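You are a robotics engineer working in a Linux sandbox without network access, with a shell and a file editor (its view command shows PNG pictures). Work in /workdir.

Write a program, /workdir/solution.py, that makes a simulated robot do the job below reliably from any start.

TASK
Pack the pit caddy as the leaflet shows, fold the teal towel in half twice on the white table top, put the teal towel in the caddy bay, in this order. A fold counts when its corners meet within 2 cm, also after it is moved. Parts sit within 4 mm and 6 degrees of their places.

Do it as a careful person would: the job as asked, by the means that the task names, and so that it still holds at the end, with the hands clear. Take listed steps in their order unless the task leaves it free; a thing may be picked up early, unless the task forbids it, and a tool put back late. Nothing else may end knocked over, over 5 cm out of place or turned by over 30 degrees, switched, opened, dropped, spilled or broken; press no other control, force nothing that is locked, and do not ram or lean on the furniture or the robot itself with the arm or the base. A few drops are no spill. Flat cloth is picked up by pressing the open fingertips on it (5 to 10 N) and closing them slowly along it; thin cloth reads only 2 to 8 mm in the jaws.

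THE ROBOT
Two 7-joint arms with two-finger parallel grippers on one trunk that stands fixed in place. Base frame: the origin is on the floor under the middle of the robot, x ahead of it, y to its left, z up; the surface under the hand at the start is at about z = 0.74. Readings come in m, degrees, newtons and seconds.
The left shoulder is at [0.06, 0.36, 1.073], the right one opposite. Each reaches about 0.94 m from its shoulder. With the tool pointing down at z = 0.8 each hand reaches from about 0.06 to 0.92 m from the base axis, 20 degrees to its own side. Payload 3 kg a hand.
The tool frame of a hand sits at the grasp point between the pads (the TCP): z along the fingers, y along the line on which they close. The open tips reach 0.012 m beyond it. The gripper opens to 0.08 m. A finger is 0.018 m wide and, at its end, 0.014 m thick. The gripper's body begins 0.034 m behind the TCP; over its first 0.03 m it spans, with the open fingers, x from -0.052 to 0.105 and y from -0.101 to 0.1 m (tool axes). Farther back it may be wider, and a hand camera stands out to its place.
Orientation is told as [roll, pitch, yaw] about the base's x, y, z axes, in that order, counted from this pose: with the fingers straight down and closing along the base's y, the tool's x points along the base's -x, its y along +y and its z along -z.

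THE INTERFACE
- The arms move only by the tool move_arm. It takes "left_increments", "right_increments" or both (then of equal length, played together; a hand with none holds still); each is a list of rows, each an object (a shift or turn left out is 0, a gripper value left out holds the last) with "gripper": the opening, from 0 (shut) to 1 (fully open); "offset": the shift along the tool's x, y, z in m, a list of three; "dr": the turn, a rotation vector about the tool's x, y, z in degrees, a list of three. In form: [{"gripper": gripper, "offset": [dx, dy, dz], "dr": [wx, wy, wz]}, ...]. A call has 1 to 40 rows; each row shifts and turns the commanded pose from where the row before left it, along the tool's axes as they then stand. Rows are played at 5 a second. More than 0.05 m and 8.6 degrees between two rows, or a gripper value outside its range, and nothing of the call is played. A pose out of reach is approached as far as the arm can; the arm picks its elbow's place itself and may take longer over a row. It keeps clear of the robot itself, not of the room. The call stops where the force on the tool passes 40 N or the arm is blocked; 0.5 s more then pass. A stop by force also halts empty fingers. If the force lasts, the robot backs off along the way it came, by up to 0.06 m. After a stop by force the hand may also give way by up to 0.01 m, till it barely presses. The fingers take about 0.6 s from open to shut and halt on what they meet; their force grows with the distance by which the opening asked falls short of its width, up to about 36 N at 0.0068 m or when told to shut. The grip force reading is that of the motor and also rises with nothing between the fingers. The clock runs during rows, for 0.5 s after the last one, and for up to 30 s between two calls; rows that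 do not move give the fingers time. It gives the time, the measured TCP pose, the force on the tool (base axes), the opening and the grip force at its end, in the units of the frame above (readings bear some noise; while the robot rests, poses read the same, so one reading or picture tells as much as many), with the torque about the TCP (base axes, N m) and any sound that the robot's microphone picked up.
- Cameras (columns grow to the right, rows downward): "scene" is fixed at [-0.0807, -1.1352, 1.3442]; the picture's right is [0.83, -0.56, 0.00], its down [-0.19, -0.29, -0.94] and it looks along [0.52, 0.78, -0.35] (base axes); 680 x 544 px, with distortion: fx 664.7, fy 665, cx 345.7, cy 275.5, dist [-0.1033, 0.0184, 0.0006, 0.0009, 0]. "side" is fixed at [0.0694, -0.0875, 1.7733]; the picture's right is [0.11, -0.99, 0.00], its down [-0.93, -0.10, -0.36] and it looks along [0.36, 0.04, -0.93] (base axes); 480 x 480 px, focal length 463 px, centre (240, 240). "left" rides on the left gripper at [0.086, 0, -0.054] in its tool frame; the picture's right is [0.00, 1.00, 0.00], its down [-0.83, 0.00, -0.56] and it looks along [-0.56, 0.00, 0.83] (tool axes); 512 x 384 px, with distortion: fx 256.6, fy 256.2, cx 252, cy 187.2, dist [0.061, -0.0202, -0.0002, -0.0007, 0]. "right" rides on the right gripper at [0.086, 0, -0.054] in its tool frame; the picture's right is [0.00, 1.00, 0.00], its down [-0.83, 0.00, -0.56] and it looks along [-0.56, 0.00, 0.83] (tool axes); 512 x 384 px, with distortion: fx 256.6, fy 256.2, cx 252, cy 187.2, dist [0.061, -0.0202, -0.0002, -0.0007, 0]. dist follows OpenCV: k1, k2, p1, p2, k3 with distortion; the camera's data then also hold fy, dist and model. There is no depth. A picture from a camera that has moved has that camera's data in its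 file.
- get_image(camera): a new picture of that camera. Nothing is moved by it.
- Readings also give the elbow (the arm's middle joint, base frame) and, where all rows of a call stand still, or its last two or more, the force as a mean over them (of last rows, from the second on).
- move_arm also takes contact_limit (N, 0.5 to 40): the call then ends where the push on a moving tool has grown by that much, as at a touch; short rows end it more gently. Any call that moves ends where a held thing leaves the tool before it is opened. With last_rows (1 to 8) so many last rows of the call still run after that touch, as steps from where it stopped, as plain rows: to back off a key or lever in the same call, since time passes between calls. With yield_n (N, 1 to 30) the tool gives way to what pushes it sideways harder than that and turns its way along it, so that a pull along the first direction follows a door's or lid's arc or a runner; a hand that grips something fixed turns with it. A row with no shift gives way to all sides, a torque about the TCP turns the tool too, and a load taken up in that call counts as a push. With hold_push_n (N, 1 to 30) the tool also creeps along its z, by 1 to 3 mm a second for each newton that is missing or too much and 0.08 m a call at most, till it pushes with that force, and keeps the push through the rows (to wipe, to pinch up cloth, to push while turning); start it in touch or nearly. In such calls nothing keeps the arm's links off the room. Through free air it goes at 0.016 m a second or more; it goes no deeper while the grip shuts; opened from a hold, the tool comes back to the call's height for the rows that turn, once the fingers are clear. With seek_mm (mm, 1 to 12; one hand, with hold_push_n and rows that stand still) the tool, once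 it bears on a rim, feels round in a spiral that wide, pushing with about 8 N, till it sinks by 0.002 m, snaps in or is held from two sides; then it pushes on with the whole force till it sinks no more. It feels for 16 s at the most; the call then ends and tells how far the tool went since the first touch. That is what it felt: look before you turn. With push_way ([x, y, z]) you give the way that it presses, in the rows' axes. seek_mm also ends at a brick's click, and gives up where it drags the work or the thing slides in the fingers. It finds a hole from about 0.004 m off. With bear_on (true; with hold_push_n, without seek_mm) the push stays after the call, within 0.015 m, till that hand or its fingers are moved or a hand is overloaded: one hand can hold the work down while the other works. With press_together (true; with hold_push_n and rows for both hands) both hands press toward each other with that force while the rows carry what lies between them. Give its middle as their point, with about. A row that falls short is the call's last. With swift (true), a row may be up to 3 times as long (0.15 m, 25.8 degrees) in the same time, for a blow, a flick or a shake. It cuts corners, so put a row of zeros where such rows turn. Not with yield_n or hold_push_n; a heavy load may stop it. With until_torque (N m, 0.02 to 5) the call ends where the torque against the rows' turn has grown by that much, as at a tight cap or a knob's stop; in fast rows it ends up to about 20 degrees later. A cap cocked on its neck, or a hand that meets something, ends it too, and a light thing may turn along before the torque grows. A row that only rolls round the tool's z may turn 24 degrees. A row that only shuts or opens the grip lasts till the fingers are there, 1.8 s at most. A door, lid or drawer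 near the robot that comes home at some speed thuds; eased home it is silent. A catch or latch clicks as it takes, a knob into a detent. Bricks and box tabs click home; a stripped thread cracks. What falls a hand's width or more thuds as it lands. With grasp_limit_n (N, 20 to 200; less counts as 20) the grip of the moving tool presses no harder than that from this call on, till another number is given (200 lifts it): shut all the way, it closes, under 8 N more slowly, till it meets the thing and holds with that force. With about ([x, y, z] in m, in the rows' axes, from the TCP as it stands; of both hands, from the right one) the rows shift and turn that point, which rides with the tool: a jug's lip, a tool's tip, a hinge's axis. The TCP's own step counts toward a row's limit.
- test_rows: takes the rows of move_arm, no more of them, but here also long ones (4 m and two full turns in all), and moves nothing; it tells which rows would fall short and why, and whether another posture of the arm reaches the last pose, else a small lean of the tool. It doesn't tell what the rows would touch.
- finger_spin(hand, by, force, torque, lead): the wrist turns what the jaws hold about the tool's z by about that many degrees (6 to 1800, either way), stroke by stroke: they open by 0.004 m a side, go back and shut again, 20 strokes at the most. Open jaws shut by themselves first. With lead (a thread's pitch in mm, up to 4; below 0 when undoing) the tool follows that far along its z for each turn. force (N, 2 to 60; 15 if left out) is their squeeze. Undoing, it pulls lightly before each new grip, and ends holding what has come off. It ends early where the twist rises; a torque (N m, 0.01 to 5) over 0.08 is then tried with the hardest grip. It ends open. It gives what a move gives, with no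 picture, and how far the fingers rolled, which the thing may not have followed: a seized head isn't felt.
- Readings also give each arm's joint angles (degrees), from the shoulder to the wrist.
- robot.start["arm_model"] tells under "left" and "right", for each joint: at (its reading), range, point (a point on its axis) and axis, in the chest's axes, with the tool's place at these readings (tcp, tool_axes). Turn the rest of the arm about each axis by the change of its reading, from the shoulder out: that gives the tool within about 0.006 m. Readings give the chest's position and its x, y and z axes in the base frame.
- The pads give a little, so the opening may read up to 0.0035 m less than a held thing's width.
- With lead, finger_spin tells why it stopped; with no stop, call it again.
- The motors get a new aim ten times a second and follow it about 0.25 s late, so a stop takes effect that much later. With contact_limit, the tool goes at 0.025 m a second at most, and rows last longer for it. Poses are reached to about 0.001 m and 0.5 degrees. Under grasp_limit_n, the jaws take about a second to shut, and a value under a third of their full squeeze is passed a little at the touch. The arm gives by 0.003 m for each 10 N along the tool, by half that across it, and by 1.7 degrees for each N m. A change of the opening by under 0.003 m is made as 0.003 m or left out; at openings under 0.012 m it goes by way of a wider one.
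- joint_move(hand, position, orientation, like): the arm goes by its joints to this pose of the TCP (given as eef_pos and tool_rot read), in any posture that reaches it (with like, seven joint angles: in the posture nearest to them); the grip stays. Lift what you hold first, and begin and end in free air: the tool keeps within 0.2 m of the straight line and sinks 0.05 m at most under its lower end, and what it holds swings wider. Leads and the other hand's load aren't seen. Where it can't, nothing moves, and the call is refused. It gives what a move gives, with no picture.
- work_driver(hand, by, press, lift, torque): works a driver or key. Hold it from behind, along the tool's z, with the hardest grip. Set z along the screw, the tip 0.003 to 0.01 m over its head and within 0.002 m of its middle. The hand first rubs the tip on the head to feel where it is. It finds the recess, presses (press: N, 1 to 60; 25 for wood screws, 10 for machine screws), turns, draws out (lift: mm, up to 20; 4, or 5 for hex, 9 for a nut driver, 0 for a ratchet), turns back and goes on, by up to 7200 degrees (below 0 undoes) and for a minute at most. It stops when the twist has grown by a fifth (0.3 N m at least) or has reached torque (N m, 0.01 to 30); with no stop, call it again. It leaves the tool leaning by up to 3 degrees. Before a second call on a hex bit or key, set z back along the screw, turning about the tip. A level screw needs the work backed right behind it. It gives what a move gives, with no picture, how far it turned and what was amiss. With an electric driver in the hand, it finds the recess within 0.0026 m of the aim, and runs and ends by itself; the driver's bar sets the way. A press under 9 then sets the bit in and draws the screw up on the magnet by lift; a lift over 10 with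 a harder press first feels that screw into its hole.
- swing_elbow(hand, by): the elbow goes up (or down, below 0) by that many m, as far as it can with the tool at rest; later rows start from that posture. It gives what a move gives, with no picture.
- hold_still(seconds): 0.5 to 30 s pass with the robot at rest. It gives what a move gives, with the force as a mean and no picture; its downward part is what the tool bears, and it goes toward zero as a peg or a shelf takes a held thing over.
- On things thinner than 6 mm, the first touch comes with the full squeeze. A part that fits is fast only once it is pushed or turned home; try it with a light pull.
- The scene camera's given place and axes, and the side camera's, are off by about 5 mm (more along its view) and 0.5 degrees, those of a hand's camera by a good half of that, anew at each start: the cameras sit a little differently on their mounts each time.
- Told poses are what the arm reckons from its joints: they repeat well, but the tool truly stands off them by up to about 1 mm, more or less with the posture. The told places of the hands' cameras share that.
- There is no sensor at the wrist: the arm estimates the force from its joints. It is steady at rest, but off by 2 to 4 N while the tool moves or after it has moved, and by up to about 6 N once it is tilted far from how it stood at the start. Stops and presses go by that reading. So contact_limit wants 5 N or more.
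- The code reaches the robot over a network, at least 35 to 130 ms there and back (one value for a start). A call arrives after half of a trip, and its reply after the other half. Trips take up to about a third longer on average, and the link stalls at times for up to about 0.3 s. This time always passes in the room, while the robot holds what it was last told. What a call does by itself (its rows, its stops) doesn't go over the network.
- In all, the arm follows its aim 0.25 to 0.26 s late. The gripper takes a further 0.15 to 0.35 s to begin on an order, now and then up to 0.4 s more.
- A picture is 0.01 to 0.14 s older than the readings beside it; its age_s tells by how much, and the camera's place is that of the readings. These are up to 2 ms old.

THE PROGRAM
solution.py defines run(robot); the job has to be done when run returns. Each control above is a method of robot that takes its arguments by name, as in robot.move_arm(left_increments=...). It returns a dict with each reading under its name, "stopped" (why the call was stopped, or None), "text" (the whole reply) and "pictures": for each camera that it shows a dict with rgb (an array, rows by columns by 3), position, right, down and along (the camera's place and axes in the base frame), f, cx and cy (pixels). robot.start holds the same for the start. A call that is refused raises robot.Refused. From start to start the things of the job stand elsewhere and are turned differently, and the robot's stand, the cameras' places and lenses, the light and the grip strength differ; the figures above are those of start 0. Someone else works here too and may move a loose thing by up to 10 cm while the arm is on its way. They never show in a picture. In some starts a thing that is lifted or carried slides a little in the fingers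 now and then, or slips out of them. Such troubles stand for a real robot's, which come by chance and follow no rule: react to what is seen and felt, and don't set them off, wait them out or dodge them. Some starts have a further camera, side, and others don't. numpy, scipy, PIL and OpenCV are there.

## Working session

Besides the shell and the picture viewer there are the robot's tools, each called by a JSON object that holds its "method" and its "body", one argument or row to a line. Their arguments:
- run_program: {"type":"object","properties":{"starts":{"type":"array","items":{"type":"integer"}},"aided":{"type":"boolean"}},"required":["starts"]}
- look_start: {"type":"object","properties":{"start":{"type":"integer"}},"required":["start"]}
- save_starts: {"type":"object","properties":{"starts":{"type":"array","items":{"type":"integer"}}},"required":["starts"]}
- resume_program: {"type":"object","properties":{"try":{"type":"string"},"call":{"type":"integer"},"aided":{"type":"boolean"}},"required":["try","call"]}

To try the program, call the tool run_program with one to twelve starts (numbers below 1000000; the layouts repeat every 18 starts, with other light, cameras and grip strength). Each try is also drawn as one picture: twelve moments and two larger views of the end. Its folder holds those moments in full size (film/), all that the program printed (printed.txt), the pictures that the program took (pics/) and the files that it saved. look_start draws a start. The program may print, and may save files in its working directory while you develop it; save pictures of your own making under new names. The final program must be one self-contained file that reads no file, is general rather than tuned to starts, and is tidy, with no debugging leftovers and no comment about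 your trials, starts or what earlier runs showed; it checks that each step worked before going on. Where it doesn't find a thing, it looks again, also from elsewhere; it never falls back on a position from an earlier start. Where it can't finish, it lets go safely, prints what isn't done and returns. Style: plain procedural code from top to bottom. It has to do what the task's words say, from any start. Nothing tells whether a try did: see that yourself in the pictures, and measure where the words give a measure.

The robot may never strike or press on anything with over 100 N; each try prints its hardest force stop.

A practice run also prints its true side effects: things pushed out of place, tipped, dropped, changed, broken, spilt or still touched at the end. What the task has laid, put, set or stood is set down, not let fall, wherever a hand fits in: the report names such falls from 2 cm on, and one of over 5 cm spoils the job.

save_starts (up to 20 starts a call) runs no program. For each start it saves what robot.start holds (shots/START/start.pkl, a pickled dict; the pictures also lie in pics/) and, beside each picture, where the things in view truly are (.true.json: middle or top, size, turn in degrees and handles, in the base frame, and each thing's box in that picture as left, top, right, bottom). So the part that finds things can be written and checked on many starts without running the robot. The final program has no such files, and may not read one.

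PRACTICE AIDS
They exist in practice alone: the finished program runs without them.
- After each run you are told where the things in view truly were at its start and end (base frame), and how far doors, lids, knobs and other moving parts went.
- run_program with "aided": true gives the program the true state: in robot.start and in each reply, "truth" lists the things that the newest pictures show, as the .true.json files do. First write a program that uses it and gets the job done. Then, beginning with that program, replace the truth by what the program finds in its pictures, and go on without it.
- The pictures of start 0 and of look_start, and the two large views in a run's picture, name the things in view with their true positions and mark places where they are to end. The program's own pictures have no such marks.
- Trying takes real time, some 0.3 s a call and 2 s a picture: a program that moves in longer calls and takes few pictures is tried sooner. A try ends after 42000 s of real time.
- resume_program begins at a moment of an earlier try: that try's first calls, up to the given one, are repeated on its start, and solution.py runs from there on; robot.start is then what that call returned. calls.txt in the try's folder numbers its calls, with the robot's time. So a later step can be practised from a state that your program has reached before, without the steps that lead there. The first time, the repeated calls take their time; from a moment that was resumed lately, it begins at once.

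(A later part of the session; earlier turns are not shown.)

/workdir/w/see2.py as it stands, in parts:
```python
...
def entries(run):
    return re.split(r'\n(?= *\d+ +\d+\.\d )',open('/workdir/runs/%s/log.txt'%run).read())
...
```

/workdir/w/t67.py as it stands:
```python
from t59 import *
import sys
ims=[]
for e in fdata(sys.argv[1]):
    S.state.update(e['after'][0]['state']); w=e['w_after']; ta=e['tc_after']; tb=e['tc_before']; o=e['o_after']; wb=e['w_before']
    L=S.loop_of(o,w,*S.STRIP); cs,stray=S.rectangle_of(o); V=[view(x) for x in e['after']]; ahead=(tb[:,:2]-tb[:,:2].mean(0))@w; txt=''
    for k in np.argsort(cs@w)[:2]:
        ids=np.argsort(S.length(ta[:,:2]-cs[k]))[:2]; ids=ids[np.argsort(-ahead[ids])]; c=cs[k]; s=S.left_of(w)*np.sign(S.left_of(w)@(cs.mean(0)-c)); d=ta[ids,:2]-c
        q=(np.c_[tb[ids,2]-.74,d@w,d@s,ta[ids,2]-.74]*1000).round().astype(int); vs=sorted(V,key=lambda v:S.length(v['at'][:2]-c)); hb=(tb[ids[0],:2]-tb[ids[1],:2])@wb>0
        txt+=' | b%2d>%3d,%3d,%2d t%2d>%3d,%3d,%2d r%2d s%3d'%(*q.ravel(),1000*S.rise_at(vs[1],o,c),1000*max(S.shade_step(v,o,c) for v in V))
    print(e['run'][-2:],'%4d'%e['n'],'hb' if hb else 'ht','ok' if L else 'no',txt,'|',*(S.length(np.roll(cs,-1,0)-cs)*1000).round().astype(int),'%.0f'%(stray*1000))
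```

```bash
cd /workdir/w; cat > t74.py <<'EOF'
import sys,re,glob,numpy as np
from see2 import entries
def arr(s): return np.array([float(x) for x in re.findall(r'-?\d+\.?\d*(?:e-?\d+)?',s)])
for d in sorted(sum((glob.glob('/workdir/runs/%s*'%a) for a in sys.argv[1:]),[])):
    run=d.split('/')[-1]; line=None
    for l in entries(run):
        w=l.split()
        if len(w)<3: continue
        if w[2]=='RIDGE': print(run[-3:],'X',w[3],*(arr(w[5])[::1 if w[3]=='left' else -1]*1000).round(1)) if 'True' in w[4] else 0
        if w[2] in('GAP','STOWED') and line: print(line); line=None
        if w[2]=='GAP' and w[4]!='none':
            c=arr(l[l.index('['):]).reshape(4,3); D=np.linalg.norm(c[:,None]-c,axis=2)
            line='   %4s %s%2s f1 %2d f2 %2d | '%(w[0],w[3][0],w[4],max(D[0,1],D[2,3]),max(D[0,3],D[1,2]))+' '.join('%3d,%3d,%2d'%tuple(p) for p in c)
        elif line and w[2]=='RECT': line+=' | '+' '.join('%d'%x for x in arr(l[l.index('['):l.index(']')]))+' '+l[l.index(']')+1:].split()[0]+(' NO' if 'None' in l else '')
        elif line and w[2] in('rise_at','shade_step'): line+=' %s%d'%(w[2][0],1000*float(w[4]))
EOF
python3 t74.py 103 104
```

```text
t70 X right 3.9 5.1
    732 t10 f1 10 f2  7 |   5, -1, 4  -3,  1, 4  -4, -3, 6   3,  4, 9 | 197 139 200 136 4.2
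    750 t12 f1 12 f2  9 |   2, -3, 5  -4,  0, 4  -4, -3, 7   5,  5, 9 | 198 138 200 138 3.6 r11 s79 s40
t80 X right 3.1 4.3
    931 t19 f1 19 f2 12 |  -6,  1, 2  -1, -1, 4  10, -7, 2  -3,  7, 5 | 201 139 197 141 6.7
    947 t19 f1 19 f2 10 |  -5,  0, 4   0, -1, 4   9, -6, 3  -5,  7, 6 | 201 139 194 141 6.5 r11 s29 s24
    968 b13 f1 12 f2  6 |  -2,  1, 6   0, -1, 8   4, -5, 6  -2,  6, 8 | 206 139 200 142 3.9 r16 s33 s22
t81 X left 3.9 5.0
    542 t16 f1 15 f2  9 |  -6,  5, 2   9,  0, 1   0, -3, 4  -4, -2, 1 | 200 146 199 137 7.3
    558 t 9 f1  8 f2  6 |  -4,  4, 1   4,  0, 1   2, -2, 4  -1, -2, 1 | 198 143 200 139 5.8 r11 s28 s17
    581 b 7 f1  4 f2  6 |  -3,  3, 6   1,  1, 5   1, -1, 8   0, -3, 5 | 204 146 201 139 5.9 r13 s36 s17
t84 X left 3.3 4.4
    976 t36 f1 35 f2 28 | -13,  0, 5  11, -6, 3  -6,-12,25   8, 17, 9 | 200 142 207 138 6.6
    995 t35 f1 35 f2 28 | -13,  1, 5   9, -8, 2  -7, -9,25  10, 17, 8 | 201 142 205 139 7.6 r22
t84 X left 4.1 4.4
   1634 t39 f1 29 f2 39 |  -7,-12, 5  -6, -8, 1  -6,  3, 1  19, 18, 1 | 200 149 199 137 11.4
   1654 t37 f1 27 f2 37 |  -6,-12, 6  -4, -8, 1  -6,  2, 1  17, 17, 1 | 199 148 201 138 9.2 r6 s30 s21
   1679 b13 f1  6 f2 11 |  -2, -5,11   1, -4, 5  -2,  6, 5   3,  3, 5 | 203 147 203 139 5.4 r10 s33 s17
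t85 X left 2.9 3.6
t85 X left 3.1 12.0
   1613 t188 f1 145 f2 128 |  14,-29, 9  -3,115, 1 -10,-13,13  -2,-73,10 | 201 220 219 143 28.2 NO
t85 X right 3.6 4.8
   2112 t22 f1 15 f2 22 |  -6,  2,14  -2, 10,10  -3, -5, 7  12, -7, 5 | 202 144 201 136 4.9
   2130 t22 f1 13 f2 20 |  -5,  4,12  -1, 10,11  -4, -6, 7   9, -8, 4 | 202 144 199 138 4.4 r13 s33 s24
   2153 b21 f1  9 f2 18 |  -5,  4,16   2, 11,16  -1, -7,11   4, -8, 7 | 203 146 201 139 3.3 r16 s26 s22
t86 X left 4.2 4.7
    607 t15 f1 13 f2 13 |  -3,  3, 1   9, -2, 1  -2, -2, 8  -4,  0, 7 | 199 139 202 138 2.3
    624 t15 f1 14 f2 13 |  -3,  4, 2   8, -5, 1  -1,  0, 9  -4,  2, 8 | 201 139 199 137 2.3 r7 s22 s31
    648 b10 f1  7 f2 10 |  -2,  2, 7   4, -2, 5   0,  0,14  -2,  1,13 | 204 139 203 140 2.2 r12 s22 s23
102 X right 3.6 4.9
    630 t13 f1  8 f2 10 |  -1,  2, 2   7,  1, 1  -1, -4, 5  -5,  1, 4 | 197 139 202 137 3.2
    653 t10 f1  7 f2  8 |  -1,  1, 1   6,  0, 1  -1, -3, 4  -3,  1, 4 | 201 139 197 136 2.6 r10 s22 s26
    677 b 8 f1  5 f2  5 |  -1,  1, 6   4, -1, 5   0, -2, 8  -3,  2, 8 | 204 140 204 140 2.9 r13 s21 s20
t83 X right 4.3 4.7
    937 t25 f1 20 f2 24 |  -3, -2, 6  17, -2, 7  -7,  2,11  -7,  2, 5 | 199 141 197 136 3.4
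    955 t24 f1 21 f2 23 |  -5, -2, 7  16, -6, 7  -5,  3,11  -6,  4, 6 | 199 143 196 137 2.8 r11 s17 s22
    978 b12 f1  7 f2 12 |  -1, -3,12   6, -3,10  -3,  3,16  -3,  4,11 | 204 145 200 138 2.9 r16 s15 s18
t87 X left 3.2 4.4
    795 t53 f1 52 f2 43 |   5,-14, 1 -11, -1, 1 -15,-12, 5  20, 27, 6 | 201 136 199 140 7.5
    813 t52 f1 51 f2 47 |   1,-15, 1 -12,  0, 1 -12,-11, 5  24, 26, 6 | 201 137 197 140 6.2 r7 s91 s27
t87 X left 3.6 4.4
   1252 t26 f1 12 f2 26 |  -8,  0,20  -3,  3,12   0, -1, 7  11, -2, 2 | 195 140 201 136 3.4
   1270 t22 f1 10 f2 21 |  -5,  2,20  -3,  2,12  -1, -1, 7   8, -3, 3 | 194 137 203 137 2.3 r18 s20 s17
t88 X right 4.8 7.5
    609 t58 f1 48 f2 58 | -12, -1, 1  24, 32, 2   5,-23, 1 -17, -8, 2 | 204 156 202 131 11.9 NO
t88 X right 3.4 3.4
    888 t30 f1 29 f2 25 |  -9,  9, 6  -2, -4,23  -1,-16, 1  12, 10, 1 | 195 143 202 154 7.5 NO
t88 X right 4.4 4.8
   1236 t50 f1 35 f2 49 |  24,-12, 1  -3, 11, 3 -11, -3, 6 -10,  5,33 | 206 158 199 140 17 NO
t89 X left 4.0 4.4
    989 t17 f1 12 f2 16 |  10, -1, 1  -2,  0, 1  -6,  0, 5  -2,  0,12 | 197 137 200 139 3.5
   1007 t15 f1 10 f2 15 |   8, -2, 1  -2,  0, 1  -5,  1, 7  -2,  1,12 | 199 137 197 138 2.1 r13 s31 s21
   1037 b15 f1  6 f2 15 |   6, -4, 5   0, -2, 5  -4,  2,10  -2,  4,15 | 203 140 204 140 2.4 r18 s32 s14
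t90 X left 3.2 5.0
    728 t20 f1 12 f2 20 |  -2,  3, 1  10,  7, 1  -5, -7, 1  -3, -4, 1 | 204 149 199 136 10.4
    746 t15 f1  9 f2 15 |  -1,  4, 1   8,  5, 1  -4, -5, 2  -3, -3, 1 | 202 147 199 135 7.9 r8 s34 s30
    770 b 8 f1  5 f2  9 |  -1,  2, 6   4,  3, 5  -2, -3, 8  -1, -2, 6 | 201 147 203 135 5.2 r11 s29 s22
t91 X right 3.2 4.0
    933 t29 f1 21 f2 22 |  -6,-10,20  -8,  1, 6  10, 13,13   4, -4, 1 | 202 140 202 136 7.5
    952 t25 f1 23 f2 25 |  -5, -7,25  -7,  1, 8  11, 10,17   2, -5, 1 | 203 140 200 136 6.5 r23 s28 s39
t91 X left 3.4 4.0
   1251 t25 f1 21 f2 24 |  11, -5, 1  -7,  4, 4  -6, -6, 5   1,  7,20 | 202 138 199 138 3
   1269 t23 f1 21 f2 23 |   9, -6, 2  -8,  5, 5  -5, -5, 5   4,  6,21 | 204 138 197 139 2.5 r14 s28 s24
   1291 b22 f1 21 f2 22 |   4, -4, 7  -6,  4,11  -4, -6,12   6,  7,26 | 204 143 203 137 2.9 r19 s30 s22
t92 X right 2.9 3.8
    758 t19 f1 18 f2 15 |  -3, -3, 6  -4,  1, 2  -5,  5, 1  12, -3, 1 | 197 143 205 135 3.7
    781 t18 f1 17 f2 16 |  -4,  2, 5  -1,  2, 3  -3,  4, 2   9, -8, 1 | 199 142 198 134 2.8 r5 s19 s26
    805 b 9 f1  7 f2  9 |  -2,  1,10  -2,  1, 8  -2,  0, 6   5, -3, 5 | 204 141 202 137 2.8 r10 s21 s19
t93 X left 4.0 4.7
    602 t17 f1 13 f2 17 |  -2,-10, 3  -6,  0, 2  -2,  8, 1  10,  2, 1 | 193 148 203 138 13.4 NO
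t95 X left 5.6 5.5
   1216 t22 f1 21 f2 21 |  -7, 11, 1  13,  3, 2  -3, -9,10  -4, -4, 7 | 201 147 197 137 7.8
   1234 t21 f1 16 f2 16 |  -4, 11, 2   8,  0, 1  -1, -7,12  -2, -3,10 | 200 146 199 137 7.4 r12 s15 s24
   1264 b17 f1  8 f2 14 |  -2,  8, 7   4,  2, 6  -1, -5,18  -1, -4,15 | 203 148 203 139 5.8 r16 s16 s21
t99 X left 3.0 5.1
t99 X right 3.9 4.3
    861 t12 f1  8 f2 11 |   4, -5, 1   0,  1, 1  -5, -1, 4   1,  4, 7 | 196 140 198 140 4.3
    879 t13 f1  8 f2 13 |   2, -6, 1  -2,  1, 1  -3,  1, 5   2,  5, 8 | 197 141 199 139 4.5 r8 s80 s63
    902 b19 f1 10 f2 18 |   3, -8, 5  -2, -1, 5  -3, -1,10   1,  9,12 | 202 143 202 141 3.6 r9 s94 s75
t99 X left 3.2 5.3
   1105 t32 f1 27 f2 24 |  11, -3, 1  -9, 16, 1  -4, -8, 1   3, -5,23 | 202 145 198 140 9.2
   1121 t28 f1 24 f2 24 |   7, -4, 1  -9, 14, 5  -1, -9, 5   4, -1,24 | 201 144 196 140 6.1 r21 s27 s19
```

```bash
cd /workdir/w; python3 t67.py 104 | cut -c1-150; python3 see2.py 104_87:1400:12 104_97:330:6 104_93:1130:6 104_88:500:6; grep -B14 -A3 "> give_up" ../runs/104_start99/log.txt ../runs/104_start97/log.txt -h | cut -c1-250 | grep -v in_reach
```

```text
02  596 ht ok  | b 1>  9, -1, 1 t 1>  2, -2, 2 r 3 s 24 | b 1>  5, -2, 2 t 1> -2,  1, 1 r 5 s 31 | 395 132 394 127 5
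83  907 ht ok  | b 1>  8, -3, 1 t 1> -1, -3, 4 r 4 s 30 | b 4>  2,  1, 1 t11> -2, 11, 1 r 3 s 31 | 394 133 394 135 3
87  769 ht ok  | b 1>  6, -3, 2 t 1> 36, 37, 3 r 7 s 50 | b 1>  7, -2, 4 t 1> -4,  3, 3 r11 s 30 | 393 128 391 130 7
87 1040 ht ok  | b 2> 22, 37, 1 t 9> -2, -2, 1 r 8 s 28 | b 4> 32, -2, 1 t14> -6,  9,19 r27 s 38 | 393 126 385 129 9
87 1220 ht ok  | b 1>  5, -4, 2 t11> -2,  0,12 r14 s 16 | b 4>  0, -2, 1 t 1> -2, -1, 1 r10 s 37 | 392 133 391 131 3
88  578 ht ok  | b 1>  3, -1,12 t 1> 56,  7, 3 r 8 s 75 | b 2>  2, -4, 1 t 2> -9, 12, 1 r 3 s 75 | 396 141 391 128 7
88  857 ht ok  | b 1> -2, -2, 8 t 1> 27,  0, 3 r10 s 56 | b 1>  6, -3,20 t 1> 29, -8, 2 r 4 s 51 | 389 138 396 142 6
88 1206 ht ok  | b12>  5,  5,13 t 2> 14,  0, 5 r11 s 32 | b15>  2,  4,18 t 7>  9,  1, 1 r11 s 22 | 391 134 395 137 7
89  954 ht ok  | b 3>  2, -6, 1 t 1> -2, -3, 1 r 6 s 36 | b 5>  3,  1, 7 t16> -4,  2,11 r14 s 33 | 393 133 395 133 3
90  694 ht ok  | b14>  6,  0, 1 t 2>  0, -3, 1 r 9 s 33 | b 3>  7, -3, 4 t 1>  3,  0, 9 r11 s 33 | 393 134 394 135 6
91  896 ht ok  | b 8>  7,  0, 2 t 1> -1, -3,11 r 9 s 33 | b17>  6,  3, 1 t11>  2,  6,15 r11 s 25 | 396 137 392 133 4
91 1216 ht ok  | b 3>  8, -5, 1 t15> 16,  6,17 r 4 s 41 | b12>  6,  1, 1 t 1>  3,  2, 1 r 4 s 23 | 394 132 395 135 7
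92  721 ht ok  | b14> 11,  2, 1 t 1>  3, -4, 1 r 5 s 26 | b13>  4, -3, 1 t 1> -1,  3, 3 r 4 s 27 | 394 133 396 133 5
93  574 ht ok  | b 1> 10,  0, 1 t 5>  2, -2, 3 r 4 s 23 | b 8> 10,  0, 1 t 1> -1,  1, 1 r 4 s 33 | 394 133 394 134 5
93 1331 hb ok  | b 2>  6, -6, 1 t 1> 33, 34, 3 r 3 s 94 | b 1>  0,  3,10 t15>  2,  7,19 r13 s 24 | 391 135 395 132 7
95  644 ht ok  | b 1>  2,  2, 1 t 1> 33,-12, 1 r 3 s 24 | b 2>  6, -5, 1 t 1> -4, 13, 1 r 3 s 46 | 396 132 395 142 8
95  987 ht ok  | b 1> 12,  5, 6 t 1>  7,  2, 9 r 3 s 20 | b 7> 46,-18, 1 t 1>  4, -6, 3 r11 s 39 | 382 133 388 134 9
95 1182 ht ok  | b 1>  8, -4, 5 t 3>  0, -2, 6 r 3 s 14 | b 6>  9, -1, 1 t 1>  0, -2, 1 r 3 s 30 | 393 130 392 133 5
97  896 ht ok  | b 6>  9,  0, 1 t 3> 22, 23, 5 r 7 s193 | b 1>  9, -3, 6 t 1>  0,  1, 1 r 3 s 27 | 395 136 394 136 10
97  999 ht ok  | b 5> 12,  0, 1 t 1> 24, 25, 4 r 3 s209 | b 1>  6, -4, 3 t 1>  0,  1, 1 r 3 s 31 | 395 135 393 136 11
99  562 ht ok  | b 1>  4,  2, 5 t 4> -2, -4, 6 r 6 s 24 | b 2>  7, -1, 6 t 1>  1,  6, 3 r 7 s 26 | 396 133 396 133 5
99  819 ht ok  | b 1> 20, 19, 6 t 1>  0,  2, 4 r 8 s 28 | b 1>  8, -1, 5 t 1>  4,  6, 2 r 5 s 45 | 393 137 398 133 8
99 1077 ht ok  | b11>  3, -2, 1 t14>  5,  3,23 r10 s 39 | b17>  8, -2, 1 t 6>  1,  2, 9 r12 s 26 | 394 133 395 132 5
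99 1441 ht ok  | b11> 10,  1, 1 t18>  9,  1,19 r18 s 26 | b18>  9, -2, 1 t 5>  3,  2,15 r10 s 30 | 395 137 396 136 5
 585  934.9    short: left hand would fall short: row 4, 5 (row 4: the arm would meet the other arm; short by 0.045 m and 14.0 degrees; another posture 
 586  934.9    short: right hand would fall short: row 1, 2, 3, 4, 5, 6, 7, 8 (row 1: joint 5, 6, 7 at its end (1 is at the shoulder); short by 0.046 m 
 587  934.9    short: left hand would fall short: row 4 (row 4: the arm would meet the other arm; short by 0.049 m and 24.0 degrees; another posture of 
 588  934.9    short: right hand would fall short: row 1, 2, 3, 4, 5, 6, 7, 8 (row 1: joint 5, 6, 7 at its end (1 is at the shoulder); short by 0.055 m 
 589  934.9    short: left hand would fall short: row 4 (row 4: the arm would meet the other arm; short by 0.046 m and 27.0 degrees; another posture of 
 590  934.9    short: right hand would fall short: row 1, 2, 3, 4, 5, 6, 7, 8 (row 1: joint 6, 7 at its end (1 is at the shoulder); short by 0.048 m and
 590  934.9  reach_lay -> None [0.5   0.866] [   0.55   -0.07    0.97    0.1   -14.3  -119.3 ] [  0.49  -0.18   0.95   0.1  -22.3   61.  ] 
 590  934.9  > give_up 
 592  938.9   SWING mind_elbow right [0.3062, -0.382, 1.287] [0.306, -0.3831, 1.287] [ -19.   38.   46.  126.  129.  -14. -176.] [ -19.   38.   46.  126.  129.  -14. -176.]
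 594  940.7   SWING mind_elbow right [0.3099, -0.373, 1.283] [0.3099, -0.373, 1.283] [ -16.   38.   43.  126.  128.  -12. -175.] [ -16.   38.   43.  125.  128.  -12. -175.]
 597  945.2   SWING mind_elbow right [0.2931, -0.4099, 1.297] [0.289, -0.3901, 1.304] [ -29.   38.   58.  126.  129.  -21. -177.] [ -23.   34.   48.  122.  152.  -19. -200.]
--
 551  829.4  edge_near view551r [ 0.7521 -0.1207] [ 0.9371 -0.349 ] -> [ 0.7507 -0.1202] 
 551  829.4  edge_near view551r [ 0.6767 -0.2373] [-0.349  -0.9371] -> [ 0.6786 -0.2321] 
 553  830.9   move None [] [l, [0.426  0.0026 0.7601], [-0.5 -0.4  0.7], 0.045] [r, [ 0.7463 -0.115   0.7584], [-1.1 -0.1  3.7], 0.045]
 554  832.4   move None [] [l, [0.4278 0.0014 0.7557], [-1.6  1.4  6.2], 0.0025, [-0.05 -0.29 -0.14], [ -0.2 -15.  -20.5]] [r, [ 0.7473 -0.1141  0.7578], [1.1 0.6 5.6], 0, [ 0.1   0.26 -0.1 ], [  0.2  12.4 159.6]]
 555  839.5  nip  {left:[  0.4261   0.0029   0.7539   0.     -15.     -20.4239],right:[  0.7467  -0.1146   0.7536   0.      12.     159.5761]} -> False {left:0.0025,right:0} 
 559  842.9   move None [] [r, [ 0.7464 -0.1147  0.7591], [-0.2 -0.8  2.5], 0.0453]
 560  844.4   move None [] [r, [ 0.7469 -0.1137  0.7587], [1.7 0.8 5.3], 0, [ 0.01 -0.03  0.01], [ -0.4  12.1 159.5]]
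 561  849.5  nip  {right:[  0.7467  -0.1146   0.7536   0.      12.     159.5761]} -> False {left:0.0025,right:0} 
 565  853.1   move None [] [r, [ 0.7472 -0.115   0.7597], [-0.2 -0.1  3.8], 0.0453]
 566  854.6   move None [] [r, [ 0.7473 -0.1142  0.7589], [1.3 1.4 5.5], 0, [-0.09  0.14 -0.01], [ -0.3  12.2 159.5]]
 567  858.9  nip  {right:[  0.7467  -0.1146   0.7536   0.      12.     159.5761]} -> False {left:0.0025,right:0} 
 571  862.5   move None [] [r, [ 0.7463 -0.1147  0.7597], [ 0.6 -1.6  3.2], 0.045]
 572  864.1   move None [] [r, [ 0.7464 -0.1136  0.7588], [1.7 0.1 5.5], 0.0015, [ 0.09  0.13 -0.04], [  0.1  12.2 159.5]]
 573  873.2  nip  {right:[  0.7467  -0.1146   0.7536   0.      12.     159.5761]} -> True {left:0.0025,right:0.0015} 
 574  875.8  > give_up 
 577  880.7  give_up -> None 
 577  880.7 fold_along -> True 
 579  882.6 SWING stand_back left [0.0572, 0.3169, 1.397] [0.0572, 0.3169, 1.397] [ 14. -11.  31. 139.  -0.  37.  25.] [ 14. -11.  31. 139.  -0.  37.  25.]
```

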